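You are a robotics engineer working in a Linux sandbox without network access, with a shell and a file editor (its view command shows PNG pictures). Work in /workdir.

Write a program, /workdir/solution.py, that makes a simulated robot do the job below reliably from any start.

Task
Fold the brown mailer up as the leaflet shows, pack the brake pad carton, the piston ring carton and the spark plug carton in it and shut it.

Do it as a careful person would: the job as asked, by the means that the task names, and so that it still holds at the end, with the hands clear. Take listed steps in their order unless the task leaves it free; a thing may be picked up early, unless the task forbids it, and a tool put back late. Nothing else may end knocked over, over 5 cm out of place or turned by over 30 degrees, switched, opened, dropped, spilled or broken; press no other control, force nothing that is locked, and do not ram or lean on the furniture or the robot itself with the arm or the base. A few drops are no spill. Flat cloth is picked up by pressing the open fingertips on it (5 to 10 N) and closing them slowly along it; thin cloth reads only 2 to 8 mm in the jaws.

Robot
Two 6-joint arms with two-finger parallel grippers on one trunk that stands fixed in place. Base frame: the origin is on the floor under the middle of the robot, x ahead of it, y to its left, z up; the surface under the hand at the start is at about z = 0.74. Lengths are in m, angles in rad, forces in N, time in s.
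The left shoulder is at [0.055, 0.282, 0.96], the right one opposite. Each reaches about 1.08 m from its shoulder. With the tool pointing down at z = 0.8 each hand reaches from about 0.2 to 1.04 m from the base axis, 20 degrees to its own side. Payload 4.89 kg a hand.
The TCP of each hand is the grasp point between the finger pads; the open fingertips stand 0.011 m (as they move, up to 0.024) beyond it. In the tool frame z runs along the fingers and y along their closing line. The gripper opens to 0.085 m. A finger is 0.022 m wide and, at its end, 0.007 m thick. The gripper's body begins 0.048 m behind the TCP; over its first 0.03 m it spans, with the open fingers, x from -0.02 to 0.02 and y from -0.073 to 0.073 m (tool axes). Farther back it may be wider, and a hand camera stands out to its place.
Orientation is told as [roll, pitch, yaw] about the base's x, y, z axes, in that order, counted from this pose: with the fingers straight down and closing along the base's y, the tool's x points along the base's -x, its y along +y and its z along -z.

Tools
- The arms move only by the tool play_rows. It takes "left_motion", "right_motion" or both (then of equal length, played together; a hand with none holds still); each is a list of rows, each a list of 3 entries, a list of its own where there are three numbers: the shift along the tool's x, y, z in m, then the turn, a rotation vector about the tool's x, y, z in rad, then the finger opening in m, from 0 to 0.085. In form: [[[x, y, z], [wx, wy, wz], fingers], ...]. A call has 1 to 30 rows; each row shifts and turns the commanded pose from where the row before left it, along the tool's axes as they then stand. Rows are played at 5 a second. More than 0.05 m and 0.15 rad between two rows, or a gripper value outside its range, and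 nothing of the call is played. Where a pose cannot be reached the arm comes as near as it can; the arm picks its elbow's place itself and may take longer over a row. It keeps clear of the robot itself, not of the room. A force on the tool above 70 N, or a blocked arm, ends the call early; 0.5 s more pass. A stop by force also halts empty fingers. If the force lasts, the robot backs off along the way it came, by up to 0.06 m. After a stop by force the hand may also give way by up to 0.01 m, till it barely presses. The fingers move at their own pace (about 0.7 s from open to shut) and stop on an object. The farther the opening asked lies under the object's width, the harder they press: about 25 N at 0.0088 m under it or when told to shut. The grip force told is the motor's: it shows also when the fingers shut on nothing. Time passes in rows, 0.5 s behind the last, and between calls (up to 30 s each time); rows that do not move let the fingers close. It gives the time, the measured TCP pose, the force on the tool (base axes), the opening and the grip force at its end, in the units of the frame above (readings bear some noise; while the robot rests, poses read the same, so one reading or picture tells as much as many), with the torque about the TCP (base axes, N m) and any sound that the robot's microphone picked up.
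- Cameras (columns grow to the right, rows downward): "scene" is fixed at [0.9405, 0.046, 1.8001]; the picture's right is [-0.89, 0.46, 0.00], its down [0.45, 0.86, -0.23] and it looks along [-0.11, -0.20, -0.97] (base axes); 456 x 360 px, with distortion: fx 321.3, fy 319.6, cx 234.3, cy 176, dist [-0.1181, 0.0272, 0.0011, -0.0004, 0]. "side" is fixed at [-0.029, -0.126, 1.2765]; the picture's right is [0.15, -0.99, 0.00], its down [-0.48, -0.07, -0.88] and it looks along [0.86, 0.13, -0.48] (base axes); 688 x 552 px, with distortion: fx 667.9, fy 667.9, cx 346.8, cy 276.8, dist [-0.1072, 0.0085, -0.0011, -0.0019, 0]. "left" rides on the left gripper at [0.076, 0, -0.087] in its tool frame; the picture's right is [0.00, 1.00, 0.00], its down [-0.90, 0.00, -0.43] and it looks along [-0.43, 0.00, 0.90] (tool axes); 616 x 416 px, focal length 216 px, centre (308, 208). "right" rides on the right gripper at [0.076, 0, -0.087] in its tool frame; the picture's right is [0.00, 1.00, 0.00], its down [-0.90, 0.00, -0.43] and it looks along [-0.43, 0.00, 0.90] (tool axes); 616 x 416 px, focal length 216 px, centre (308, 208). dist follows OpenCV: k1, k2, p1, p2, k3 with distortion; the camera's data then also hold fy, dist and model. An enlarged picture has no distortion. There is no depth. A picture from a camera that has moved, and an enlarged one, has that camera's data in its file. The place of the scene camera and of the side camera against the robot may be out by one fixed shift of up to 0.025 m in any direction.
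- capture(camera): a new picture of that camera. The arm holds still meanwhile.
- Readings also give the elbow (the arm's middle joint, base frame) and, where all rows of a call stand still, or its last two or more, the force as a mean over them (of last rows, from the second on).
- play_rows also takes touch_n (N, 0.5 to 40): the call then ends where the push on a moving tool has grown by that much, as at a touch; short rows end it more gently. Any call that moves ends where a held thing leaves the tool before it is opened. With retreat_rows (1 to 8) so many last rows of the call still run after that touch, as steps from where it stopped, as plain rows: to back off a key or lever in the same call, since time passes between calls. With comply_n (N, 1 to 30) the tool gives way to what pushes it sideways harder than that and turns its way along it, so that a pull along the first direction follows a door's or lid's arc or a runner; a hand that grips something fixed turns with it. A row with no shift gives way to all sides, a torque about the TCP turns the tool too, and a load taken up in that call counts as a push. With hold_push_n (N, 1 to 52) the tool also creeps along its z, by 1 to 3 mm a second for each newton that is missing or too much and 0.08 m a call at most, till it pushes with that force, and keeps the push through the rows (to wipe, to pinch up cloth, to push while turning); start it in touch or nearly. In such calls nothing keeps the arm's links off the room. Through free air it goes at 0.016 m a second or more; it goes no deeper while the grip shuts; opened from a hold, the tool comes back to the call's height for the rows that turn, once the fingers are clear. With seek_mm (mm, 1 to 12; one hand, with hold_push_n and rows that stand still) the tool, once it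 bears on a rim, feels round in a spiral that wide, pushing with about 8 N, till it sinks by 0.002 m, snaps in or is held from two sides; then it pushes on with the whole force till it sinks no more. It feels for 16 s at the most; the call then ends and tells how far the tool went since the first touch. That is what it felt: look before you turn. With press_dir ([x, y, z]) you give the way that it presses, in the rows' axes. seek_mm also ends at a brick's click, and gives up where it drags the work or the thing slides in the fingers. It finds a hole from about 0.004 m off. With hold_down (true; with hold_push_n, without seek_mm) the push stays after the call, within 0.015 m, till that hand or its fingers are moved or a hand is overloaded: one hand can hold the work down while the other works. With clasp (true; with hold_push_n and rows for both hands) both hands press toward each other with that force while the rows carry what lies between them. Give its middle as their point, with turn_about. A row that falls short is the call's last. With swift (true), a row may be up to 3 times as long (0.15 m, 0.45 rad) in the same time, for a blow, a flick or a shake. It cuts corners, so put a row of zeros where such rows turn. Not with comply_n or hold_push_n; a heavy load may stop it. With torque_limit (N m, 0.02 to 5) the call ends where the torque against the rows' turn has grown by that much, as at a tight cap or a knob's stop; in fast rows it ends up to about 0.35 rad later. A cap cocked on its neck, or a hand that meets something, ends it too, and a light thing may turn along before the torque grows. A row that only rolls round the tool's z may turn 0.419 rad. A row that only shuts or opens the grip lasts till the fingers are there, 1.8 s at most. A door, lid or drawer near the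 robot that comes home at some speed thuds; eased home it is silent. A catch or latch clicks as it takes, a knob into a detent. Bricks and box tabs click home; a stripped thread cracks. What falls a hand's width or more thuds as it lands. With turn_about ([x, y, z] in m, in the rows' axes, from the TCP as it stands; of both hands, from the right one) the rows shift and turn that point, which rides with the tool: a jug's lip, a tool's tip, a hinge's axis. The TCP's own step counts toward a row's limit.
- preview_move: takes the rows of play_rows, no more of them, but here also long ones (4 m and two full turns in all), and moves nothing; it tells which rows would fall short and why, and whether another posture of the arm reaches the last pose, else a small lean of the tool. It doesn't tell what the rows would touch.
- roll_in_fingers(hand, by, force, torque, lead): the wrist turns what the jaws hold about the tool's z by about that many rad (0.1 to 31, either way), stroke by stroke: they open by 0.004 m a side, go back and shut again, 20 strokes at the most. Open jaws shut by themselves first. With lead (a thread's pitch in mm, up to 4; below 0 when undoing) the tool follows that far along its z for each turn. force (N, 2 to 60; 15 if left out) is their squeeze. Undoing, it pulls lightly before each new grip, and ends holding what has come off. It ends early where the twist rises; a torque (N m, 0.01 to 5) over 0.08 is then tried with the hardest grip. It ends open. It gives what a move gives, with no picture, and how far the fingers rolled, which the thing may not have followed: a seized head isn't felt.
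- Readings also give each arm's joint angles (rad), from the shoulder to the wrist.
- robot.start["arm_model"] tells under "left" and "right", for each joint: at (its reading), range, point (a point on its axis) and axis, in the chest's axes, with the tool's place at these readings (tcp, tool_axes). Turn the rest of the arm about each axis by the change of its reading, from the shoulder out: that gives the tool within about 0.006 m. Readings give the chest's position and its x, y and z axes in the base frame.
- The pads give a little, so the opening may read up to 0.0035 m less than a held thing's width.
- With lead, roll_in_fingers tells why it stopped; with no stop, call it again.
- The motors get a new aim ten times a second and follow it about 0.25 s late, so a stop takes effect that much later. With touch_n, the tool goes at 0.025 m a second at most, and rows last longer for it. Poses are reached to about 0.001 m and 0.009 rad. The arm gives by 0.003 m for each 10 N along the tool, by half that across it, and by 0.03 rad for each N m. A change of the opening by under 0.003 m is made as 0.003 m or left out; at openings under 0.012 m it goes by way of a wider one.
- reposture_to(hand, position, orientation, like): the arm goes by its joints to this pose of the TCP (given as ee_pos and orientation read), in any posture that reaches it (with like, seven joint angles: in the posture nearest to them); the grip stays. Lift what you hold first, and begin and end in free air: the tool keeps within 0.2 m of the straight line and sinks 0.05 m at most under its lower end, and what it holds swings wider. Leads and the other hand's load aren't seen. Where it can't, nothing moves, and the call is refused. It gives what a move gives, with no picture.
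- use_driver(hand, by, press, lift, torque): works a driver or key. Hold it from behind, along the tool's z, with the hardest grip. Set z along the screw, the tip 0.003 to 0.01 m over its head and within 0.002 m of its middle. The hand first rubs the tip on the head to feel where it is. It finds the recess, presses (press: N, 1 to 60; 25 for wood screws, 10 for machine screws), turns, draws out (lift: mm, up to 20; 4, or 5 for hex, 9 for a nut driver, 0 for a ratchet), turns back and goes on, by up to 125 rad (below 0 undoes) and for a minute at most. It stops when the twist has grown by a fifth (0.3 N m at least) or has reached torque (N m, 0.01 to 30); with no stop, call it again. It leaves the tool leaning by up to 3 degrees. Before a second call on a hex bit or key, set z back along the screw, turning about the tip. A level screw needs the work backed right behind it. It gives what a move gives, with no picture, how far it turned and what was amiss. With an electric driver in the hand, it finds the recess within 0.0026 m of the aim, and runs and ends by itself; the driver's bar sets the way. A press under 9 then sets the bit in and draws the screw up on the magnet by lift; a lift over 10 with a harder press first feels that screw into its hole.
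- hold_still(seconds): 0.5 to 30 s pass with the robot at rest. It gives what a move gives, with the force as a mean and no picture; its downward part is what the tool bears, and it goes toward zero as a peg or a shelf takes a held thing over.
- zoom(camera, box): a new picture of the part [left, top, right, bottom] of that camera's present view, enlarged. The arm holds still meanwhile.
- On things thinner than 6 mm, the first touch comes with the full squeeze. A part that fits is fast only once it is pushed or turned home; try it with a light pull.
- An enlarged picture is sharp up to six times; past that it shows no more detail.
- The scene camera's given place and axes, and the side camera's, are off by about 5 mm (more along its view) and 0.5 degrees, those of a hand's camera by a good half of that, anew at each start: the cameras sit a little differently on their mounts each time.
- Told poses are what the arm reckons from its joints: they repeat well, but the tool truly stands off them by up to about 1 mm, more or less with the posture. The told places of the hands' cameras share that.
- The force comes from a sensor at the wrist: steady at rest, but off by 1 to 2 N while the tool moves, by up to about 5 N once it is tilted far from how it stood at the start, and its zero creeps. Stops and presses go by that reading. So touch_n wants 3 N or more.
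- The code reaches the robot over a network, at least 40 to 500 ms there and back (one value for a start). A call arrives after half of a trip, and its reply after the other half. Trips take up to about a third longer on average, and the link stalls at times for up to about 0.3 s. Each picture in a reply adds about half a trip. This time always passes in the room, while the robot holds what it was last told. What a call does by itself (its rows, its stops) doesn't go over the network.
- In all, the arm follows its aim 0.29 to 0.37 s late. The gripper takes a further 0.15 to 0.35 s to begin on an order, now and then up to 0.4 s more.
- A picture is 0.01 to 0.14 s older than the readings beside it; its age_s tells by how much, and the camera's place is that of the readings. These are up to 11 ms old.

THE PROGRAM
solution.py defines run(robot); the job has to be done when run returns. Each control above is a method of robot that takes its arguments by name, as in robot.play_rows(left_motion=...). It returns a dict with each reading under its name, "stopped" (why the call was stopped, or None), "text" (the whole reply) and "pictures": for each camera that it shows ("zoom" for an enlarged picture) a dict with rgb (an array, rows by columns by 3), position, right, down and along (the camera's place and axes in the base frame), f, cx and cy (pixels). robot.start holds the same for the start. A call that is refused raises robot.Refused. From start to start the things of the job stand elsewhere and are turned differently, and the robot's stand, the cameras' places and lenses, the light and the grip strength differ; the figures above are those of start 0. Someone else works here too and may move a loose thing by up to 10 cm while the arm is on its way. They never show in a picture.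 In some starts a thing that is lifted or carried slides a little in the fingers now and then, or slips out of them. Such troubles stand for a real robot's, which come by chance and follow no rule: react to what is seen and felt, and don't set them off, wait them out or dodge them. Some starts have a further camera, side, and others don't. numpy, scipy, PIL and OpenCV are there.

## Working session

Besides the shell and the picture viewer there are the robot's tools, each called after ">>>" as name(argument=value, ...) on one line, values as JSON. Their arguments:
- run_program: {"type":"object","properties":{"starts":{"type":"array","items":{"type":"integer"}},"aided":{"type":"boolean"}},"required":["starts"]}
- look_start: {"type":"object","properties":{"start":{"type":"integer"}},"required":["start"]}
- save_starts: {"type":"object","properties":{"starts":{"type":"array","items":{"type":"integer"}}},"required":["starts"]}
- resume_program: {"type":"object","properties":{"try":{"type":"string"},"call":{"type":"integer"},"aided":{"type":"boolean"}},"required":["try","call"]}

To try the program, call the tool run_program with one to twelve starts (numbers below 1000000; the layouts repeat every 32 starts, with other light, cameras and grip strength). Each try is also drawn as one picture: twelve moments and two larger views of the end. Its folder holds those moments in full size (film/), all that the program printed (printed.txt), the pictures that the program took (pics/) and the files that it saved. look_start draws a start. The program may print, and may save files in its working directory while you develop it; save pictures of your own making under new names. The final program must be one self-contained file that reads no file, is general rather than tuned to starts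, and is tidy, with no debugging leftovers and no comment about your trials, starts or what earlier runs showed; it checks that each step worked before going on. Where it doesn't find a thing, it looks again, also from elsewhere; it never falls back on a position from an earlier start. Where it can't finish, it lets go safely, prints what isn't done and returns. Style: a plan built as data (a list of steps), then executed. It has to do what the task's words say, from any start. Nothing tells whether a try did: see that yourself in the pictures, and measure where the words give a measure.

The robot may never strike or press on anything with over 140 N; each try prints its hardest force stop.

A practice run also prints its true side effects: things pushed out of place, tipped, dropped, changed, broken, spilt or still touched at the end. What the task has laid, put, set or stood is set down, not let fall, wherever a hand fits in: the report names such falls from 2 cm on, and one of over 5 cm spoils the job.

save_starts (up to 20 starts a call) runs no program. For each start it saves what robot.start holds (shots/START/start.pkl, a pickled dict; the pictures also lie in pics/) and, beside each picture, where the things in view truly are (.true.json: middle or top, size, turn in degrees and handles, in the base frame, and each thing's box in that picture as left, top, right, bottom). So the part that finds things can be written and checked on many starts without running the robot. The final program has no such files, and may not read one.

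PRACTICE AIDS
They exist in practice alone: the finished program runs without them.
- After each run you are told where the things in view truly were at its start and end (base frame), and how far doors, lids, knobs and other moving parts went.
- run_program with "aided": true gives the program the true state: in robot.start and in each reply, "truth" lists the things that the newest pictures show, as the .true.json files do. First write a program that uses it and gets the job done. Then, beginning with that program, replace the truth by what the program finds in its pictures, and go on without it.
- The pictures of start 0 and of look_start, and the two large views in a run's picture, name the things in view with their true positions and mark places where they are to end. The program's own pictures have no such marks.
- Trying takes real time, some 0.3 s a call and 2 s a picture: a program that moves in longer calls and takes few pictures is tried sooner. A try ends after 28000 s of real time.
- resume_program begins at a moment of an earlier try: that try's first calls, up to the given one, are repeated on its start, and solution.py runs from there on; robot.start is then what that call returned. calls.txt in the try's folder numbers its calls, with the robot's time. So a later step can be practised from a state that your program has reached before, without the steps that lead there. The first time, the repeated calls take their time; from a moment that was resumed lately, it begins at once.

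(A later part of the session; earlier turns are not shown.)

```bash
cd /workdir && sed -n 1,300p src/d_job.py
```

```text
# --------------------------------------------------------------------------- the job

def camera_pose(point, azimuth, lean=(0, 0)):
    return hand_pose(point, azimuth, lean, part=(76, 0, -111))


TRIES = 6
UPRIGHT = 88
LOOKOUTS = (
    {LEFT: camera_pose((230, 70, 440), 90, (0, -33)), RIGHT: camera_pose((600, 50, 420), 90, (0, -33))},
    {LEFT: camera_pose((100, 280, 400), 180, (-10, 0)), RIGHT: camera_pose((640, 60, 400), -90, (-15, -10))},
)


class Job:
    """The steps of the work. Each begins and ends with the hands clear of the mailer."""

    def __init__(self, robot):
        self.robot = robot
        self.hands = Hands(robot)
        self.site = Site(self.hands)
        self.mounts = {side: np.zeros(6) for side in HANDS}

    # Looking

    def views(self, *sides):
        return [View(self.robot.capture(camera=HANDS[side])["pictures"][HANDS[side]], self.hands, self.mounts[side])
                for side in sides or HANDS]

    def views_from(self, poses):
        self.hands.frame = np.zeros(3)
        self.hands.move_both({side: [pose] for side, pose in poses.items()})
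        return self.views()

    def views_of_blank(self):
        x, y, _ = place(self.site.mailer, BALANCE)
        return self.views_from({LEFT: camera_pose((x - 200, min(y, 300), 300), 180, (-10, 0)),
                                RIGHT: camera_pose((min(x + 130, 620), max(y - 170, 20), 300), -60)})

    def see_mailer(self, views, bent=()):
        """Finds the mailer anew, and measures the creases that should have been bent to the given angles."""
        site, bent = self.site, dict(bent)

        def measured(spot):
            folds = {**site.folds, **bent}
            for name, angle in bent.items():
                low, high = sorted((site.folds.get(name, 0), angle))
                seen = measure_fold(views, spot, folds, name, np.arange(low - 9, high + 12, 3))
                folds[name] = 90 if name.endswith("wall") and abs(seen - 90) < 9 else seen
            return folds

        def fitted(spot, folds):
            return match(views, "card", mailer_shape, spot, folds, [name for name in ("front", "back", "lid") if name in folds])

        guesses = [follow_mailer(views, site.mailer, folds) for folds in (measured(site.mailer), {**site.folds, **bent})]
        spot = fitted(*max(guesses, key=lambda guess: guess.support)[:2]).spot
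        fit = fitted(spot, measured(spot))
        if fit.support < 30:
            raise Lost("the mailer can't be made out")
        site.mailer, site.folds = fit.spot, fit.folds
        self.hands.frame = site.mailer

    def see_cartons(self, views, cartons=CARTONS):
        """Notes where the views show cartons, and returns those that they don't show."""
        spots = {carton: find_carton(views, carton, partial(self.site.ground, carton)) for carton in cartons}
        self.site.cartons.update({carton: spot for carton, spot in spots.items() if spot is not None})
        return [carton for carton, spot in spots.items() if spot is None]

    def see_blank(self):
        views = self.views_of_blank()
        self.see_mailer(views)
        self.see_cartons(views)

    def search(self):
        """Looks from one place after another for the cartons whose spots aren't known."""
        lost = [carton for carton in CARTONS if carton not in self.site.cartons]
        looks = [partial(self.views_from, poses) for poses in LOOKOUTS]
        if self.site.raised():
            looks = [partial(self.view_of_inside, LEFT), self.stand_by, *looks]
        for look in looks:
            lost = lost and self.see_cartons(look(), lost)
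        if lost:
            raise Trouble(f"the {lost[0].name} is not in sight")

    def find_mailer(self):
        """Looks from one place after another for the mailer, and returns the views."""
        site, views = self.site, []
        for poses in LOOKOUTS:
            views += self.views_from(poses)
            with suppress(Trouble):
                if site.raised():
                    self.see_mailer(views)
                else:
                    site.mailer = find_blank(views)
                return views
        raise Trouble("the mailer is not in sight")

    def survey(self):
        hands, site = self.hands, self.site
        hands.table = np.zeros(3)
        hands.table = find_table(View(self.robot.capture(camera="scene")["pictures"]["scene"], hands, np.zeros(6)))
        views = self.find_mailer() + self.views_of_blank()
        spot = match(views, "card", mailer_shape, site.mailer, calibrate=True).spot
        corner = find_corner(views)
        hands.table, site.mailer = compose(hands.table, corner), compose(inverse(corner), spot)
        site.leaflet = find_leaflet(views)
        site.work = site.work_spot()
        self.see_cartons(views)
        self.search()

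    def stand_by(self):
        """Takes both hands to the mailer's sides and returns their views."""
        hands = self.hands
        hands.frame = self.site.mailer
        paths = {}
        for side in HANDS:
            pose = hands.pose(side)
            raised = at_height(pose, max(pose[2], 95))
            paths[side] = [raised, shifted(raised, x=side * max(0, 215 - side * pose[0])), standby(side), None]
        hands.move_both(paths)
        hands.settle(*HANDS)
        return self.views()

    def view_of_inside(self, side):
        above = hand_pose((0, -10, 100), -90, (0, -8), 60)
        outside = abs(self.hands.pose(side)[0]) > 100
        self.hands.move(side, *([shifted(above, x=215 * side)] if outside else []), above, None)
        return self.views(side)

    # Cartons

    def here(self, spot):
        """A table-frame spot in the frame that the hands now move in."""
        return compose(inverse(self.hands.frame), spot)

    def past_lid(self, side, pose):
        """The pose from which a hand can reach another without meeting the raised lid."""
        return shifted(pose, x=side * max(0, 235 - side * pose[0])) if self.site.raised() else pose

    def lift_over(self, spot):
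        return 75 if self.site.raised() and abs(spot[0]) < 170 and abs(spot[1]) < 130 else 42

    def holding(self, grasp, spot, lift=0, gap=None):
        """The pose on a carton above a table-frame spot, in the frame that the hands now move in."""
        return on_carton(grasp, self.here(spot), self.site.ground(grasp.carton, spot) + lift, gap)

    def check_grip(self, grasp):
        if abs(self.hands.gap(grasp.side) - grasp.carton.width) > 6:
            raise Trouble(f"the {grasp.carton.name} is not between the fingers")

    def pick_up(self, carton, depth):
        hands, site = self.hands, self.site
        for look in range(5):
            grasp, spot = site.grasp(carton, depth), site.cartons.pop(carton)
            side, lift = grasp.side, self.lift_over(self.here(spot))
            over = self.holding(grasp, spot, lift + 10, grasp.opening)
            off = hands.pose(side) - over
            if look and np.linalg.norm(off[:3]) < 10 and abs(wrap(off[3])) < 10:
                break
            hands.move(side, *([self.past_lid(side, over)] if look == 0 else []), over, None)
            hands.settle(side)
            near = [other for other, at in site.cartons.items()
                    if np.linalg.norm((at - spot)[:2]) < 160 and site.in_box(at) == site.in_box(spot)]
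            if carton in self.see_cartons(self.views(side), [carton, *near]):
                raise Trouble(f"the {carton.name} is no longer where it was")
        else:
            raise Trouble(f"the {carton.name} can't be made out well")
        hands.move(side, self.holding(grasp, spot, depth + 6, grasp.opening))
        if hands.move(side, self.holding(grasp, spot, 0, grasp.opening), touch_n=8):
            raise Trouble(f"a finger met something beside the {carton.name}")
        hands.squeeze[side] = 10
        hands.move(side, self.holding(grasp, spot), None, None)
        self.check_grip(grasp)
        hands.move(side, self.holding(grasp, spot, lift), step=15)
        return grasp._replace(turn=0, tilt=0, depth=carton.height - on_carton(grasp, spot)[2])

    def set_down(self, grasp, spot, lowest=0):
        hands, side, carton, down = self.hands, grasp.side, grasp.carton, self.holding(grasp, spot, -0.5)
        self.check_grip(grasp)
        hands.move(side, at_height(down, max(down[2], lowest)), touch_n=5)
        pose = with_gap(hands.pose(side), carton.width + 4)
        hands.squeeze[side] = 0
        hands.move(side, pose, None, None)
        hands.move(side, at_height(pose, max(pose[2], 30)), at_height(pose, 85), step=20)
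        self.site.cartons[carton] = spot

    def park(self, carton, route):
        self.hands.frame = np.zeros(3)
        grasp = self.pick_up(carton, 17)
        spot = self.site.parking(grasp, self.hands.pose(grasp.side)[:2], route)
        self.hands.move(grasp.side, self.holding(grasp, spot, self.lift_over(spot)), self.holding(grasp, spot, 20), step=30)
        self.set_down(grasp, spot)

    # The flat blank

    def slide(self, hold, spots):
        """Sets two fingertips on the table in notches of the blank and leads it through spots."""
        hands, site = self.hands, self.site
        hands.frame = np.zeros(3)
        hands.move_both({side: [in_notch(hold, side, spots[0], ENTRY, z) for z in (70, 50)] for side in HANDS})
        self.see_mailer(self.views())
        if np.abs(compose(inverse(spots[0]), site.mailer)).max() > 8:
            return
        hands.frame, spots = np.zeros(3), [site.mailer, *spots[1:]]
        hands.move_both({side: [in_notch(hold, side, spots[0], ENTRY, 28)] for side in HANDS})
        for side in HANDS:
            hands.move(side, in_notch(hold, side, spots[0], ENTRY, 5), in_notch(hold, side, spots[0], ENTRY, -8), touch_n=4)
        heights = [(hands.pose(side, measured=True) - in_notch(hold, side, spots[0]))[2] for side in HANDS]
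        if np.ptp(heights) > 2.2:
            raise Trouble("a fingertip did not come down on the table")
        z = np.mean(heights) + 0.4
        hands.move_both({side: [in_notch(hold, side, spots[0], out, z) for out in (ENTRY, 0)] + [None] for side in HANDS}, step=7)
        hands.move_both({side: [in_notch(hold, side, spot, 0, z) for spot in spots] + [None] for side in HANDS}, step=11)
        hands.move_both({side: [in_notch(hold, side, spots[-1], 5, z), None, in_notch(hold, side, spots[-1], 5, 55)]
                         for side in HANDS})
        site.mailer = spots[-1]

    def bring_to_edge(self):
        site = self.site
        for _ in range(12):
            self.search()
            route, stroke = ([site.mailer], None) if site.at_work() else site.way_to_work()
            cartons = site.in_the_way(route)
            if cartons:
                self.park(cartons[0], route)
            elif stroke:
                self.slide(*stroke)
            else:
                return
            self.see_blank()
        raise Trouble("the mailer does not come to lie at the table's edge")

    # Walls

    def raise_back_wall(self):
        """Pressing the overhang down lifts the lid's end, so that a finger gets under it."""
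        if not (self.site.raised() or self.site.at_work(1.5)):
            self.bring_to_edge()
            self.see_mailer(self.stand_by())
        hands, overhang = self.hands, -self.site.mailer[1] - 28
        hands.move_both({LEFT: [shifted(under_wing(22), x=-40, z=30), shifted(under_wing(22), x=-36)],
                         RIGHT: [on_blank(overhang, 50), on_blank(overhang, 6)]})
        hands.move(RIGHT, on_blank(overhang, -11), None, step=3)
        hands.move(LEFT, under_wing(22), step=15)
        hands.move(RIGHT, on_blank(overhang, -1), step=2)
        hands.move(RIGHT, on_blank(overhang, 25), on_blank(-18, 25), on_blank(-18, 12), on_blank(-18, 5), step=20)
        hands.hold_down(RIGHT, 22)
        hands.move(LEFT, *map(under_wing, (33, 45, 55, 65, 75, 85, 97)), None, step=15)
        # Under load, a finger that slides from the wing to the lid would fold the wing up.
        hands.move(LEFT, *map(under_wing, (85, 65, 50)), None, under_lid(50), None, step=25)
        hands.move(LEFT, *map(under_lid, (65, 75, 85, 97, 110, 125)), None, step=15)
        hands.move(LEFT, *map(under_lid, (110, 97, 85, 75, 65, 55)), shifted(under_lid(50), x=-95, z=20), step=25)
        hands.ease_off(RIGHT)

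    def crease_back_wall(self):
        """Folded almost flat onto the floor, the wall springs back no farther than upright."""
        hands = self.hands
        hands.move_both({LEFT: [shifted(under_lid(45), x=-85, z=10), under_lid(45)],
                         RIGHT: [on_right_lining(50), on_right_lining(6)]})
        hands.hold_down(RIGHT, 25)
        hands.move(LEFT, *map(under_lid, (55, 65, 75, 85, 97, 110, 125, 140)), None, step=20)
        hands.move(LEFT, shifted(under_lid(140), 0, -8, -22), *[None] * 20, step=6)
        hands.move(LEFT, *map(under_lid, (140, 125, 110, 97, 85, 75)), shifted(under_lid(70), x=-95, z=20), step=25)
        hands.ease_off(RIGHT)

    def hold_floor(self):
        self.hands.move(LEFT, shifted(on_floor(115), -140, -35), shifted(on_floor(80), y=-35), shifted(on_floor(30), y=-20),
                        on_floor(5))
        self.hands.hold_down(LEFT, 25)

    def raise_front_wall(self):
        hands, below = self.hands, shifted(under_front_wall(0), y=2, z=-8)
        self.hold_floor()
        hands.move(RIGHT, shifted(below, 60, -35, 60), shifted(below, y=-30), None, below)
        hands.move(RIGHT, *map(under_front_wall, (0, 15, 30, 45)), None, step=8)
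        hands.move(RIGHT, *map(under_front_wall, (60, 75, 90, 105, 120, 130, 143)), None, None, step=12)
        hands.move(RIGHT, *map(under_front_wall, (120, 100, 80, 60)), shifted(under_front_wall(60), 0, -30, 50), step=25)
        hands.move(RIGHT, shifted(standby(RIGHT), y=-110))
        hands.ease_off(LEFT)

    def sweep_ears(self, side, front_slope):
        hands = self.hands
        back, front = partial(behind_ear, side, "back", 81), partial(behind_ear, side, "front", front_slope)
        sweep = (*range(0, 136, 15), 172)
        hands.move(side, shifted(back(0, 45), x=25 * side, z=45), shifted(back(0, 45), x=-8 * side), None)
        hands.move(side, *map(back, sweep), None, step=20)
        hands.move(side, *map(back, (135, 110, 85)), shifted(back(70), z=50), shifted(front(0, 16), z=65), front(0, 16))
        hands.move(side, *map(front, sweep), None)
        hands.move(side, *map(front, (135, 115)), shifted(front(100), z=55))

    def fold_right_ears(self):
        self.hold_floor()
        self.sweep_ears(RIGHT, self.site.folds["front"])
        self.hands.ease_off(LEFT)

    def fold_left_ears(self):
        self.take_front_wall()
        self.sweep_ears(LEFT, 72)
        self.leave_front_wall()
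```

```bash
cd /workdir && sed -n '301,$p' src/d_job.py
```

```text
    def pinch(self, side, pose, what):
        self.hands.move(side, pose, None, None, None)
        if not 0.8 < self.hands.gap(side) < 16:
            raise Trouble(f"the fingers missed the {what}")

    def take_front_wall(self):
        slope = self.site.folds["front"]
        ready = on_front_wall(slope, 50)
        self.hands.move(RIGHT, shifted(ready, 100, -28, 95), shifted(ready, y=-28, z=70), shifted(ready, y=-3))
        self.pinch(RIGHT, on_front_wall(72), "front wall")

    def leave_front_wall(self):
        pose = with_gap(self.hands.pose(RIGHT), 40)
        self.hands.move(RIGHT, pose, None, None)
        self.hands.move(RIGHT, shifted(pose, *-75 * tool_axes(pose)[:, 2]))

    def take_left_wall(self):
        self.hands.move(LEFT, shifted(astride(LEFT, 190, 120, 36), y=-10), astride(LEFT, 95, 80, 36), astride(LEFT, 95, 16, 36))
        self.pinch(LEFT, astride(LEFT, 95, 16), "left wall")

    def get_under_side(self, side):
        """The hand that holds the box tips it, and the other slips a finger under the raised side wall."""
        hands = self.hands
        level = hands.pose(-side)
        tilted = turned(level, (0, -8 * side, 0), np.array([-99 * side, 0, 0]))
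        hands.move_both({side: [beside_blank(side, 70), beside_blank(side, 10)], -side: [None, tilted]})
        hands.move(side, at_side(side, 210, 10), at_side(side, 194, 10), None, step=16)
        hands.move_both({side: [under_side_wall(side, 20), under_side_wall(side, 32), None], -side: [None, level]}, step=10)

    def roll_over(self, side):
        """Raises a side wall and turns its lining over the ears. The fingers end astride the wall."""
        hands, lining = self.hands, partial(on_lining, side)
        hands.move(side, *(under_side_wall(side, angle) for angle in (45, 60, 75, 88)), None, step=15)
        hands.move(side, lining(-8, 40, 50, 55), lining(10, 40, 46, 55), lining(35, 41, 42, 55), lining(55, 44, 38, 57),
                   None, step=10)
        hands.move(side, lining(80, 47, 34, 60), lining(95, 49, 28, 58), lining(110, 49, 22, 53), lining(125, 49, 12, 45),
                   astride(side, 81, 20, 38), astride(side, 85, 12, 30), None, step=10)

    def pinch_lining(self, side):
        """Squeezes the lining against its wall, which brings the tabs to their slots."""
        hands = self.hands
        for _ in range(3):
            hands.move(side, astride(side, 89, 10, 22), astride(side, 92.5, 10, 15), astride(side, 95, 11), None, None, step=10)
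            closed = hands.gap(side) < 12
            hands.move(side, astride(side, 95 if closed else 88, 11, 30), None, None)
            if closed:
                break
        hands.move(side, astride(side, 95, 72, 30), None)

    def seat_tabs(self, side):
        hands, clicks = self.hands, self.hands.clicks
        hands.move(side, astride(side, 91, 70), None, None)
        for z in (46, 40):
            hands.move(side, astride(side, 91, 60))
            hands.move(side, astride(side, 91, z), None, step=4)
            seated = hands.clicks > clicks or hands.pose(side, measured=True)[2] < 55
            hands.move(side, astride(side, 91, 70))
            if seated:
                self.site.folds.update({f"{HANDS[side]} {part}": 90 for part in ("front ear", "back ear", "rim", "lining")})
                return
        raise Trouble(f"the {HANDS[side]} wall's tabs did not click home")

    def set_back_wall(self):
        hands, slope = self.hands, self.site.folds["back"]
        way = 1 if slope < UPRIGHT else -1
        ready = against_lid(slope - 10 * way, way)
        hands.move(LEFT, shifted(ready, x=-130), ready, None)
        hands.settle(LEFT)
        hands.move(LEFT, against_lid(UPRIGHT + 1.5 * way, way), None, None, step=6)
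        hands.move(LEFT, ready, shifted(ready, x=-150), standby(LEFT))

    def lock_wall(self, side):
        """The other hand holds the box. The lining only fits between upright front and back walls."""
        hands = self.hands
        if side == LEFT:
            self.take_front_wall()
            self.set_back_wall()
            hands.move(RIGHT, on_front_wall(UPRIGHT))
        else:
            self.take_left_wall()
        if self.site.folds.get(f"{HANDS[side]} wall", 0) < 75:
            self.get_under_side(side)
            self.roll_over(side)
        else:
            hands.move(side, *(astride(side, x, z, 40) for x, z in ((190, 120), (85, 80), (85, 12))), step=25)
        self.pinch_lining(side)
        if side == RIGHT:
            hands.move(LEFT, with_gap(hands.pose(LEFT), 30), None)
        self.seat_tabs(side)
        if side == LEFT:
            self.leave_front_wall()

    # Packing

    def find_inside(self, carton, side):
        """Looks into the box, and returns a carton's spot in it with the turn counted from its proper one."""
        site, views = self.site, self.view_of_inside(side)
        self.see_mailer(views)
        if carton in self.see_cartons(views, [each for each, spot in site.cartons.items() if site.in_box(spot)]):
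            del site.cartons[carton]
            raise Trouble(f"the {carton.name} is not in the box")
        x, y, yaw = self.here(site.cartons[carton])
        period = 90 if carton.length == carton.width else 180
        return x, y, (yaw + 90 + period / 2) % period - period / 2

    def carry_in(self, carton, depth, berth):
        """Sets a carton down as near to its berth as the fingers and the left forearm have room."""
        hands = self.hands
        inside = self.site.in_box(self.site.cartons[carton])
        grasp = self.pick_up(carton, depth)
        side = grasp.side
        spot = np.array([np.clip(berth, -28, -22 if (side, carton) == (LEFT, PISTON) else 28), 3, -90])
        gate = on_carton(grasp, (235 * side, -5, -90), max(50, self.lift_over(hands.pose(side))))
        way_in = [] if inside else [self.past_lid(side, hands.pose(side)), gate, on_carton(grasp, (165 * side, -5, -90), 72)]
        hands.move(side, *way_in, on_carton(grasp, spot, 72), None, on_carton(grasp, spot, 40), step=30)
        self.set_down(grasp, compose(self.site.mailer, spot), BRAKE.height - 2 if carton == SPARK else 0)
        return side

    def push(self, side, carton, start, x):
        """Slides a carton along the box to x with a fingertip."""
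        hands, way, z = self.hands, np.sign(x - start[0]), carton.height - 2

        def finger(middle, z, spare=7):
            return hand_pose((middle - way * (carton.width / 2 + 6.5 + spare), start[1], z), -90, (0, -8))

        hands.move(side, finger(start[0], 70), None, None, finger(start[0], 35))
        if hands.move(side, finger(start[0], z), touch_n=6):
            raise Trouble(f"there is no room for a finger beside the {carton.name}")
        hands.move(side, finger(x, z, 0), None, None, finger(x, z + 5, 2), None, step=6)
        hands.move(side, finger(x, 85))

    def pack(self, carton, depth):
        site = self.site
        if len(site.cartons) < len(CARTONS):
            self.search()
            self.see_mailer(self.stand_by())
        berth = site.berth(carton)
        side = LEFT if site.in_box(site.cartons[carton]) else self.carry_in(carton, depth, berth)
        for attempt in range(5):
            x, y, turn = self.find_inside(carton, side)
            short = (berth - x) * np.sign(berth)
            astray = abs(short) > (12 if carton == SPARK else abs(berth) + 33)
            if astray or abs(turn) > 15 or abs(y - 3) > 54 - carton.length / 2:
                self.see_mailer(self.stand_by())
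                side = self.carry_in(carton, depth, berth)
            elif carton != SPARK and short > 2.5 + attempt / 2:
                self.push(side, carton, (x, y), berth)
            else:
                return
        raise Trouble(f"the {carton.name} does not come to lie in its place")

    # The lid

    def take_tuck(self, side):
        self.hands.move(side, hand_pose((190 * side, 20, 245), 90 - 90 * side, gap=60),
                        on_tuck(side, gap=60, out=76), on_tuck(side, gap=60))
        self.pinch(side, on_tuck(side), "lid")

    def fold_wing(self, side):
        hands, wing = self.hands, partial(behind_wing, side)
        self.take_tuck(-side)
        hands.move(side, shifted(wing(0, 15), x=30 * side), wing(0, 15))
        hands.move(side, *map(wing, (*range(0, 161, 20), 175)), None, None)
        hands.move(side, wing(150), wing(120), wing(90, 10), shifted(wing(90), x=50 * side, z=20))
        hands.move(-side, on_tuck(-side, gap=50), None, None, on_tuck(-side, gap=50, out=76))

    def hold_left_wall(self):
        self.hands.move(LEFT, shifted(on_left_wall(90), x=-40), on_left_wall(58))
        self.hands.hold_down(LEFT, 20)

    def fold_tuck(self):
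        hands = self.hands
        self.hold_left_wall()
        self.take_tuck(RIGHT)
        for lid, tuck in ((-3, 25), (-6, 50), (-9, 75), (-12, 108)):
            hands.move(RIGHT, on_tuck(RIGHT, lid, tuck), None)
        hands.move(RIGHT, on_tuck(RIGHT, -5, 75), on_tuck(RIGHT, 0, 52))
        hands.move(RIGHT, on_tuck(RIGHT, 0, 52, 60), None, None, on_tuck(RIGHT, 0, 52, 60, out=80))
        hands.ease_off(LEFT)

    def shut(self):
        """One finger brings the lid down while the other bends the tuck flap in behind the front wall."""
        hands, slope = self.hands, self.site.folds.get("lid", 0)
        self.hold_left_wall()
        if slope < 65:
            ready = on_lid(-5, 12, 10, 85)
            hands.move(RIGHT, shifted(ready, 190, 0, 85), shifted(ready, z=70), ready, None)
            hands.move(RIGHT, on_lid(20, 18, 25, 85), on_lid(42, 25, 32, 85), None, on_lid(45, 55, 32, 85), None, step=15)
            for lid, tuck, gap in ((47, 55, 74), (49, 75, 68), (51, 95, 59), (54, 116, 51), (63, 116, 51), (72, 112, 51)):
                hands.move(RIGHT, on_lid_and_tuck(lid, tuck, gap), None, step=10)
        else:
            hands.move(RIGHT, on_lid(slope - 30, 45, 0, 51), on_lid(slope - 10, 45, 0, 51))
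        hands.move(RIGHT, *(on_lid(lid, inset, 0, 51) for lid, inset in ((76, 45), (78, 25), (85, 25), (94, 25))), touch_n=9)
        height = hands.pose(RIGHT, measured=True)[2]
        hands.move(RIGHT, at_height(hands.pose(RIGHT), 125), step=15)
        hands.ease_off(LEFT)
        if height > 56:
            raise Trouble("the lid does not go all the way down")
        self.site.folds["tuck"] = 90

    # Carrying out steps

    def release(self, side):
        """Frees what a hand holds. A carton is set down first."""
        hands = self.hands
        gripping = hands.gap(side) > hands.opening[side] - hands.squeeze[side] + 1.5
        if gripping and hands.squeeze[side]:
            with suppress(Trouble):
                hands.move(side, at_height(hands.pose(side), 0), touch_n=5)
        hands.squeeze[side] = 0
        if gripping:
            hands.move(side, with_gap(hands.pose(side), min(hands.gap(side) + 10, 85)), None, None)

    def draw_back(self, side):
        """Takes a low hand back the way that it points or, where it can't go there, up."""
        hands, pose = self.hands, self.hands.pose(side)
        if pose[2] < 200:
            try:
                hands.move(side, shifted(pose, *-70 * tool_axes(pose)[:, 2]), step=20)
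            except Trouble:
                hands.move(side, at_height(hands.pose(side), pose[2] + 70), step=20)

    def let_go(self):
        hands = self.hands
        for side in sorted(HANDS, key=lambda side: side == hands.holding_down):
            hands.settle(side)
            for action in (self.release, self.draw_back):
                with suppress(Trouble):
                    action(side)
        hands.holding_down = None

    def check(self, step):
        """Looks at the mailer, and returns the step's creases that are not as they should be."""
        if step.action is Job.survey:
            return []
        if self.site.raised() or self.site.at_work(3):
            self.see_mailer(self.stand_by(), {name: np.mean(span) for name, span in step.folds.items()})
        else:
            self.see_blank()
        return [name for name, (low, high) in step.folds.items() if not low <= self.site.folds.get(name, 0) <= high]

    def perform(self, step):
        """Tries a step until it has worked. Returns None then, or else the last trouble."""
        trouble = None
        for _ in range(TRIES):
            try:
                if trouble:
                    self.let_go()
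                    if isinstance(trouble, Lost):
                        self.find_mailer()
                    self.check(step)
                step.action(self, *step.arguments)
                for name in self.check(step):
                    raise Trouble(f"the {name} panel does not stand as it should")
                return None
            except (Trouble, self.robot.Refused) as error:
                trouble = error
        return trouble


# A step's `folds` are the ranges that creases have to be seen in when it is done.
Step = namedtuple("Step", "title action arguments folds")

PLAN = [
    Step("find the things", Job.survey, (), {}),
    Step("slide the mailer to the table's edge", Job.bring_to_edge, (), {}),
    Step("raise the back wall", Job.raise_back_wall, (), {"back": (48, 72)}),
    Step("crease the back wall", Job.crease_back_wall, (), {"back": (87, 100)}),
    Step("raise the front wall", Job.raise_front_wall, (), {"front": (55, 85)}),
    Step("fold in the right ears", Job.fold_right_ears, (),
         {"back": (60, 100), "front": (40, 80), "right back ear": (75, 100), "right front ear": (75, 100)}),
    Step("fold in the left ears", Job.fold_left_ears, (),
         {"front": (55, 85), "left back ear": (75, 100), "left front ear": (75, 100)}),
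    Step("roll the left wall over and lock it", Job.lock_wall, (LEFT,),
         {"back": (80, 96), "front": (78, 98), "left wall": (80, 100)}),
    Step("roll the right wall over and lock it", Job.lock_wall, (RIGHT,), {"right wall": (80, 100)}),
    Step("pack the piston ring carton", Job.pack, (PISTON, 14), {}),
    Step("pack the brake pad carton", Job.pack, (BRAKE, 17), {}),
    Step("pack the spark plug carton", Job.pack, (SPARK, 10), {}),
    Step("fold the lid's right wing", Job.fold_wing, (RIGHT,), {"right wing": (70, 110)}),
    Step("fold the lid's left wing", Job.fold_wing, (LEFT,), {"left wing": (70, 110)}),
    Step("fold the tuck flap", Job.fold_tuck, (), {"tuck": (35, 70)}),
    Step("shut the lid", Job.shut, (), {"lid": (78, 104)}),
]


def run(robot):
    job = Job(robot)
    for number, step in enumerate(PLAN):
        trouble = job.perform(step)
        if trouble:
            with suppress(robot.Refused):
                job.let_go()
            print(f"Stopped: {trouble}.")
            print("Not done: " + "; ".join(step.title for step in PLAN[number:]) + ".")
            return
    print("The mailer is folded, packed and shut.")
```

```bash
cd /workdir && awk 'length>120 {print FILENAME":"FNR": "length}' src/*.py; cat src/b_vision.py; cat tools/ed.py; cat tools/build.py
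```

```text
src/b_vision.py:48: 123
src/b_vision.py:49: 124
src/c_plan.py:151: 124
src/c_plan.py:182: 125
src/c_plan.py:228: 129
src/c_plan.py:229: 128
src/c_plan.py:255: 123
src/c_plan.py:256: 124
src/c_plan.py:272: 121
src/c_plan.py:286: 125
src/d_job.py:53: 128
src/d_job.py:55: 121
src/d_job.py:191: 124
src/d_job.py:207: 124
src/d_job.py:212: 130
src/d_job.py:213: 121
src/d_job.py:267: 124
src/d_job.py:277: 121
src/d_job.py:318: 128
src/d_job.py:328: 124
src/d_job.py:336: 122
src/d_job.py:343: 128
src/d_job.py:359: 124
src/d_job.py:414: 125
src/d_job.py:488: 122
src/d_job.py:489: 122
src/d_job.py:493: 125
# --------------------------------------------------------------------------- seeing

# Ranges of r = log(red / green), b = log(blue / green) and r + b / 2, counted from the table's green.
COLOURS = {
    "card": ((0.28, 0.90), (-0.90, 0.08), (0.20, 0.56)),
    "red": ((0.50, 3.00), (-0.45, 0.45), (0.62, 3.00)),
    "blue": ((-2.00, 0.16), (0.42, 3.00), (-2.00, 3.00)),
    "yellow": ((0.25, 0.90), (-3.00, -0.45), (-2.00, 0.16)),
    "grey": ((0.14, 0.38), (0.10, 0.36), (0.00, 1.00)),
}
CELL = 4
MOUNT_PLAY = np.array([3, 3, 3, 0.006, 0.006, 0.006])

Match = namedtuple("Match", "spot folds support")


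class View:
    """A picture, with its camera's place in the table frame."""

    def __init__(self, picture, hands, mount):
        self.picture, self.hands, self.mount = picture, hands, mount
        self.axes = np.array([picture[name] for name in ("right", "down", "along")]).T
        level = np.log(cv2.GaussianBlur(np.asarray(picture["rgb"], np.float32), (0, 0), 0.7) + 2)
        tint = level[..., ::2] - level[..., 1:2]
        green = (tint < -0.09).all(axis=2)
        if green.sum() < 200:
            green[:] = True
        self.tint = tint - np.median(tint[green], axis=0)
        self.light = level[..., 1] - np.median(level[green][:, 1])
        self.table = np.clip((0.3 - np.linalg.norm(self.tint, axis=2)) / 0.17, 0, 1)

    def colour(self, name):
        low, high = np.array(COLOURS[name]).T
        values = self.tint @ np.float32([[1, 0, 1], [0, 1, 0.5]])
        return ((values > low) & (values < high)).all(axis=2).astype(np.float32)

    def thing_and_ground(self, colour):
        """The pixels of a thing, and those of what it may lie on."""
        thing, ground = self.colour(colour), self.table
        if colour != "card":
            ground = cv2.dilate(ground + self.colour("card"), np.ones((5, 5))) * (1 - thing)
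        return thing, ground

    def grain(self):
        """Along edges on or beside card, the cosine and sine of twice their direction."""
        image = cv2.GaussianBlur(np.dstack([self.light, self.tint[..., 0]]), (0, 0), 1)
        dy, dx = np.gradient(image, axis=(0, 1))
        tensor = cv2.GaussianBlur(np.stack([dy ** 2 - dx ** 2, -2 * dx * dy, dx ** 2 + dy ** 2], 2).sum(axis=3), (0, 0), 1)
        return tensor[..., :2] / (tensor[..., 2:] + 0.02 ** 2) * cv2.dilate(self.colour("card"), np.ones((9, 9)))[..., None]

    def over_table(self):
        """The pixels that have the table top behind whatever they show."""
        lens = self.picture
        rays = (grid(*map(np.arange, self.table.shape[::-1]), lens["f"]) - (lens["cx"], lens["cy"], 0)) @ self.axes.T
        camera = np.array(lens["position"]) * 1000
        ground = camera + rays * (camera[2] - self.hands.table_height) / np.maximum(-rays[..., 2:], 1)
        ground = place(inverse(self.hands.table), ground)[..., :2]
        return ((ground > 0) & (ground < TABLE)).all(axis=2)

    def ahead(self, points):
        """Table-frame points in the camera's frame."""
        points = place(self.hands.table, points) + (0, 0, self.hands.table_height)
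        points = (points - np.array(self.picture["position"]) * 1000) @ self.axes
        return points + self.mount[:3] + np.cross(self.mount[3:], points)

    def project(self, points):
        lens, points = self.picture, self.ahead(points)
        rays = points[..., :2] / np.maximum(points[..., 2:], 10)
        if lens.get("dist") is not None:
            spread = np.minimum((rays ** 2).sum(axis=-1, keepdims=True), 1.5)
            rays *= 1 + lens["dist"][0] * spread + lens["dist"][1] * spread ** 2
        return rays * (lens["f"], lens.get("fy", lens["f"])) + (lens["cx"] - 0.5, lens["cy"] - 0.5)

    def silhouette(self, slabs):
        mask = np.zeros(self.table.shape, np.uint8)
        for piece in slabs:
            corners = np.round(self.project(piece.reshape(-1, 3)) * 8).astype(np.int32)
            cv2.fillConvexPoly(mask, cv2.convexHull(corners), 1, shift=3)
        return mask


def sample(image, pixels):
    return cv2.remap(image.astype(np.float32), pixels.astype(np.float32), None, cv2.INTER_LINEAR)


def grid(xs, ys, z=0):
    return np.dstack(np.meshgrid(xs, ys, [z])).astype(float)


def outline_points(view, slabs):
    """Points on a shape's outline in a view, as weights of its corners, with outward normals."""
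    corners = np.concatenate([piece.reshape(-1, 3) for piece in slabs])
    rows, first = [], 0
    for piece in slabs:
        count = piece.shape[1]
        middle = view.project(piece).mean(axis=(0, 1))
        for a in range(count):
            b = (a + 1) % count
            cuts = int(np.linalg.norm(piece[0, a] - piece[0, b]) / 4)
            rows += [(first + a, first + b, count, (k + 0.5) / cuts, *middle) for k in range(cuts)]
        first += 2 * count
    rows = np.array(rows)
    (a, b, other), share, index = rows[:, :3].T.astype(int), rows[:, 3], np.arange(len(rows))
    weights = np.zeros((2, len(rows), len(corners)))
    for face in (0, 1):
        weights[face, index, a + face * other] = 1 - share
        weights[face, index, b + face * other] = share
    pixels = view.project(weights @ corners)
    along = view.project(weights[0] @ corners + (corners[b] - corners[a]) / 100) - pixels[0]
    normals = along[:, ::-1] * (1, -1) / (np.linalg.norm(along, axis=1, keepdims=True) + 1e-9)
    normals *= np.sign(((pixels.mean(axis=0) - rows[:, 4:]) * normals).sum(axis=1, keepdims=True))
    outer = (pixels * normals).sum(axis=2).argmax(axis=0)
    beside = pixels[outer, index, None] + normals[:, None] * np.array([[2.0], [4.0]])
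    free = (sample(1 - view.silhouette(slabs), beside) > 0.9).all(axis=1)
    return weights[outer, index][free], normals[free]


def find_edges(view, thing, ground, slabs, reach):
    """Where the thing's colour meets that of its ground, within `reach` pixels of a shape's outline."""
    weights, normals = outline_points(view, slabs)
    pixels = view.project(weights @ np.concatenate([piece.reshape(-1, 3) for piece in slabs]))
    if not len(pixels):
        return weights, normals, pixels
    offsets = np.arange(-reach - 4, reach + 4.1, 0.5)
    lines = pixels[:, None] + normals[:, None] * offsets[:, None]
    ground = sample(ground, lines)
    inside = uniform_filter1d(sample(thing, lines), 7, axis=1)[:, 4:-12]
    outside = uniform_filter1d(ground, 7, axis=1)[:, 12:-4]
    offsets, index = offsets[8:-8], np.arange(len(pixels))
    best = (inside * outside - 0.2 * np.abs(offsets) / reach).argmax(axis=1)
    balance = uniform_filter1d(ground, 11, axis=1)[:, 8:-8][index, best]
    edges = pixels + normals * (offsets[best] + 5.5 * (0.5 - balance))[:, None]
    clear = (inside * outside)[index, best] > 0.45
    return weights[clear], normals[clear], edges[clear]


def match(views, colour, shape, spot, folds=None, loose=(), reaches=(12, 6, 3, 3), calibrate=False):
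    """Fits a shape's spot, its loose creases and, if asked, the cameras' mounts to the views."""
    folds = folds or {}
    images = [view.thing_and_ground(colour) for view in views]
    mounts = list({id(view.mount): view.mount for view in views}.values()) if calibrate else []
    expected = np.r_[spot, [folds.get(name, 0) for name in loose], np.zeros(6 * len(mounts)), 0]
    play = np.r_[100, 100, 100, np.full(len(loose), 4), np.tile(MOUNT_PLAY / 3, len(mounts)), 0.1 if calibrate else 0.5]

    def model(scaled):
        values = expected + scaled * play
        for mount, correction in zip(mounts, values[3 + len(loose):-1].reshape(-1, 6)):
            mount[:] = correction
        bent = {**folds, **dict(zip(loose, values[3:]))}
        return [place(values[:3], piece) for piece in shape(bent)], values, bent

    def misses(scaled, edges):
        slabs, values, _ = model(scaled)
        corners = np.concatenate([piece.reshape(-1, 3) for piece in slabs])
        return np.concatenate([((view.project(weights @ corners) - pixels) * normals).sum(axis=1) + values[-1]
                               for view, (weights, normals, pixels) in zip(views, edges)])

    def costs(scaled, edges, scale):
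        miss = misses(scaled, edges)
        return np.r_[np.sign(miss) * scale * np.sqrt(np.log1p((miss / scale) ** 2)), scaled]

    scaled = np.zeros(len(play))
    for reach in reaches:
        slabs = model(scaled)[0]
        edges = [find_edges(view, *pair, slabs, reach) for view, pair in zip(views, images)]
        scaled = least_squares(costs, scaled, args=(edges, reach / 3), method="lm", ftol=1e-3).x
    support = int((np.abs(misses(scaled, edges)) < 1).sum())
    _, values, bent = model(scaled)
    return Match(np.r_[values[:2], wrap(values[2])], bent, support)


def find_table(view):
    """The table's front left corner, as a spot: a green top of its size, with no green around it."""
    cell, count = 10, 181
    axis = np.arange(1 - count, count) * cell
    cells = grid(axis, axis)
    green = sample(view.table, view.project(cells))
    ahead = (np.linalg.norm(cells, axis=2) < 1100) & (cells[..., 1] > TABLE[1] / 2)
    options = []
    for yaw in np.arange(-180, 0, 1.5):
        aligned = sample(green, place((0, 0, yaw), cells)[..., :2] / cell + count - 1)
        top, wider = (cv2.boxFilter(aligned, -1, (TABLE // cell + rim).tolist(), normalize=False) for rim in (1, 11))
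        score = (top - 4 * (wider - top)) * ahead
        middle = cells[np.unravel_index(score.argmax(), score.shape)]
        options.append((score.max(), compose((0, 0, yaw), middle - np.r_[TABLE / 2, 0])))
    score, spot = max(options, key=lambda option: option[0])
    if score * cell ** 2 < 0.1 * TABLE.prod():
        raise Trouble("the table is not in sight")
    return spot


def edge_points(views, cells):
    """Where each column of cells first comes onto the table."""
    points = []
    for view in views:
        pixels = view.project(cells)
        green, bright = sample(view.table, pixels), sample(view.light > -0.9, pixels)
        for column, first in enumerate(np.argmax(green > 0.5, axis=0)):
            if 5 < first < len(cells) - 10 and bright[first - 5, column] \
                    and green[first + 3:first + 9, column].min() > 0.7:
                points.append(cells[first - 1:first + 1, column, :2].mean(axis=0))
    if len(points) < 15:
        raise Trouble("the table's edge is not in sight")
    return np.float32(points)


def find_corner(views):
    """The table's front left corner more exactly, from views taken over the table."""
    across = np.arange(-90, 90)
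    front = edge_points(views, grid(np.arange(60, TABLE[0] - 200, 8), across))
    end = edge_points(views, grid(across, np.arange(60, TABLE[1] - 60, 8)).swapaxes(0, 1))
    dx, dy, x, y = cv2.fitLine(front, cv2.DIST_L1, 0, 0.01, 0.001).ravel()
    edge = np.array([x, y, np.degrees(np.arctan(dy / dx))], float)
    return compose(edge, (np.median(place(inverse(edge), end)[:, 0]), 0, 0))


def find_patches(views, images, z=0, extent=TABLE):
    """Patches over the table that the images mark and no view shows as bare, largest first."""
    cells = grid(np.arange(0, extent[0], CELL), np.arange(5, extent[1], CELL), z)
    pixels = [view.project(cells) for view in views]
    marked = sum(sample(image, at) > 0.5 for image, at in zip(images, pixels))
    bare = sum(sample(view.table, at) > 0.8 for view, at in zip(views, pixels))
    mask = cv2.morphologyEx(((marked > 0) & (bare == 0)).astype(np.uint8), cv2.MORPH_CLOSE, np.ones((3, 3)))
    count, labels = cv2.connectedComponents(cv2.morphologyEx(mask, cv2.MORPH_OPEN, np.ones((3, 3))))
    return sorted((cells[labels == label][:, :2] for label in range(1, count)), key=len, reverse=True)


def find_blank(views):
    """The spot of the flat mailer, wherever it lies."""
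    patches = find_patches(views, [view.colour("card") for view in views])
    if not patches or len(patches[0]) * CELL ** 2 < 30000:
        raise Trouble("the mailer is not in sight")
    seen = patches[0][::len(patches[0]) // 300]
    guesses = [compose(np.r_[seen.mean(axis=0), yaw], np.r_[-BLANK.mean(axis=0), 0]) for yaw in range(0, 360, 12)]
    for spot, _ in product(guesses, range(12)):
        laid = place(spot, BLANK)
        spot[:2] += 3 * (seen - laid[cdist(seen, laid).argmin(axis=1)]).mean(axis=0)
    guesses.sort(key=lambda spot: cdist(seen, place(spot, BLANK)).min(axis=1).mean())
    return max((match(views, "card", mailer_shape, spot) for spot in guesses[:5]), key=lambda fit: fit.support).spot


def cover(views, images, slabs, spot):
    """The sum of the images' pixels that a shape covers in the views."""
    laid = [place(spot, piece) for piece in slabs]
    return sum(image[view.silhouette(laid) > 0].sum() for view, image in zip(views, images))


def climb(gain, spot, steps, ratio):
    """Walks from a spot to a better one while there is any, turning by a degree for `ratio` mm of a step."""
    gain, spot, ways = cache(gain), tuple(spot), np.array(list(product((0, 1, -1), repeat=3))) / (1, 1, ratio)
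    for step in steps:
        last = None
        while spot != last:
            last, spot = spot, max(map(tuple, spot + step * ways), key=gain)
    return np.array(spot)


def top_contrast(views, images, slabs, spot):
    """How much stronger the images are just inside a carton's top face than just outside."""
    rim = rim_points(slabs)
    band = place(spot, [rim * np.r_[1 + way * 1.5 / rim.max(axis=0)[:2], 1] for way in (-1, 1)])
    return sum(((1, -1) @ sample(image, view.project(band))).sum() for view, image in zip(views, images))


def find_carton(views, carton, ground):
    """The spot of a carton, or None. `ground` tells the height of what a point has under it."""
    images = [view.colour(carton.colour) for view in views]
    best, most = None, 0
    for points in find_patches(views, images, carton.height / 2):
        if 0.3 < len(points) * CELL ** 2 / (carton.length * carton.width) < 4:
            middle, _, yaw = cv2.minAreaRect(points.astype(np.float32))
            slabs = carton_shape(carton, ground(middle))
            for turn in (0, 45, 90, 135):
                fit = match(views, carton.colour, lambda _: slabs, np.r_[middle, yaw + turn], reaches=(16, 8, 4, 4))
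                covered = cover(views, [image - 0.3 for image in images], slabs, fit.spot)
                if fit.support > 15 and covered > most:
                    best, most = fit.spot, covered
    if best is not None and ground(best):
        # In the box a carton's sides are dark, and it tints the card beside it.
        images = [image * np.ptp(view.picture["rgb"], axis=2) for view, image in zip(views, images)]
        best = climb(partial(top_contrast, views, images, carton_shape(carton, ground(best))), best, (2, 1, 0.5), 1)
    return best


def find_leaflet(views):
    """The left end, right end and front of the leaflet's stand."""
    paper = [view.colour("grey") * (view.light > 0.15) for view in views]
    patches = find_patches(views, paper, extent=TABLE - 30)
    if not patches or len(patches[0]) * CELL ** 2 < 8000:
        return TABLE[[0, 0, 1]]
    low, high = np.percentile(patches[0], [0.5, 99.5], axis=0)
    return np.array([low[0], high[0], low[1]])


def follow_mailer(views, spot, folds):
    """Walks from a spot to the one where the mailer's shape covers the most card and the least table."""
    images = [view.colour("card") * view.over_table() - view.table for view in views]
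    gain = partial(cover, views, images, mailer_shape(folds))
    spot = climb(gain, spot, (40, 20, 10, 5), 3)
    return Match(spot, folds, gain(spot))


def measure_fold(views, spot, folds, name, angles):
    """The angle of one crease at which the mailer's edges lie best on edges in the views."""
    grains = [view.grain() for view in views]

    def evidence(angle):
        panels = [place(spot, piece.mean(axis=0)) for piece in mailer_shape({**folds, name: angle})]
        edges = np.hstack([np.linspace(panel[:-1], panel[1:], 14)[1:-1] for panel in panels])
        middles = np.vstack([np.tile(panel.mean(axis=0), (len(panel) - 1, 1)) for panel in panels])
        total = 0
        for view, grain in zip(views, grains):
            pixels = view.project(edges)
            twice = 2 * heading((pixels[-1] - pixels[0]).T)
            total += (sample(grain, pixels) * np.c_[cos(twice), sin(twice)]).sum(axis=2) \
                - sample(view.table, view.project(0.75 * edges + 0.25 * middles))
        return total.sum(axis=0) @ np.linalg.norm(edges[-1] - edges[0], axis=1)

    return max(angles, key=evidence)


A,B,C,D=('/workdir/src/'+n+'.py' for n in('a_core','b_vision','c_plan','d_job'))
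def sub(f,a,b):
    s=open(f).read(); assert s.count(a)==1,(a,s.count(a)); open(f,'w').write(s.replace(a,b))
def between(f,a,z,b):
    s=open(f).read(); i=s.index(a); j=s.index(z,i); open(f,'w').write(s[:i]+b+s[j:])
"""build.py final | build.py dev [cheat] [last=K] [from=runs/NNN_startS:K]"""
import sys,glob,base64
src=''.join(open(f).read() for f in sorted(glob.glob('/workdir/src/*.py'))); A=dict((a.split('=')+[1])[:2] for a in sys.argv[1:])
if 'final' not in A:
    st,first='',0
    if 'from' in A:
        d,k=A['from'].split(':'); f=sorted(glob.glob(f'/workdir/{d}/state_{k}_*.pkl'),key=lambda f:int(f[:-4].split('_')[-1]))[0]; st=base64.b64encode(open(f,'rb').read()).decode(); first=int(k); print('resume call',f[:-4].split('_')[-1])
    src+=open('/workdir/dev/wrap.py').read()+f"\nCHEAT={'cheat' in A}; FIRST={first}; LAST={A.get('last',99)}; STATE={st!r}\n"
    if 'tries' in A: src+=f"TRIES={A['tries']}\n"
    if 'extra' in A: src+=open('/workdir/dev/'+A['extra']+'.py').read()
open('/workdir/solution.py','w').write(src); compile(src,'solution.py','exec'); print(len(src.split('\n')),'lines')
```

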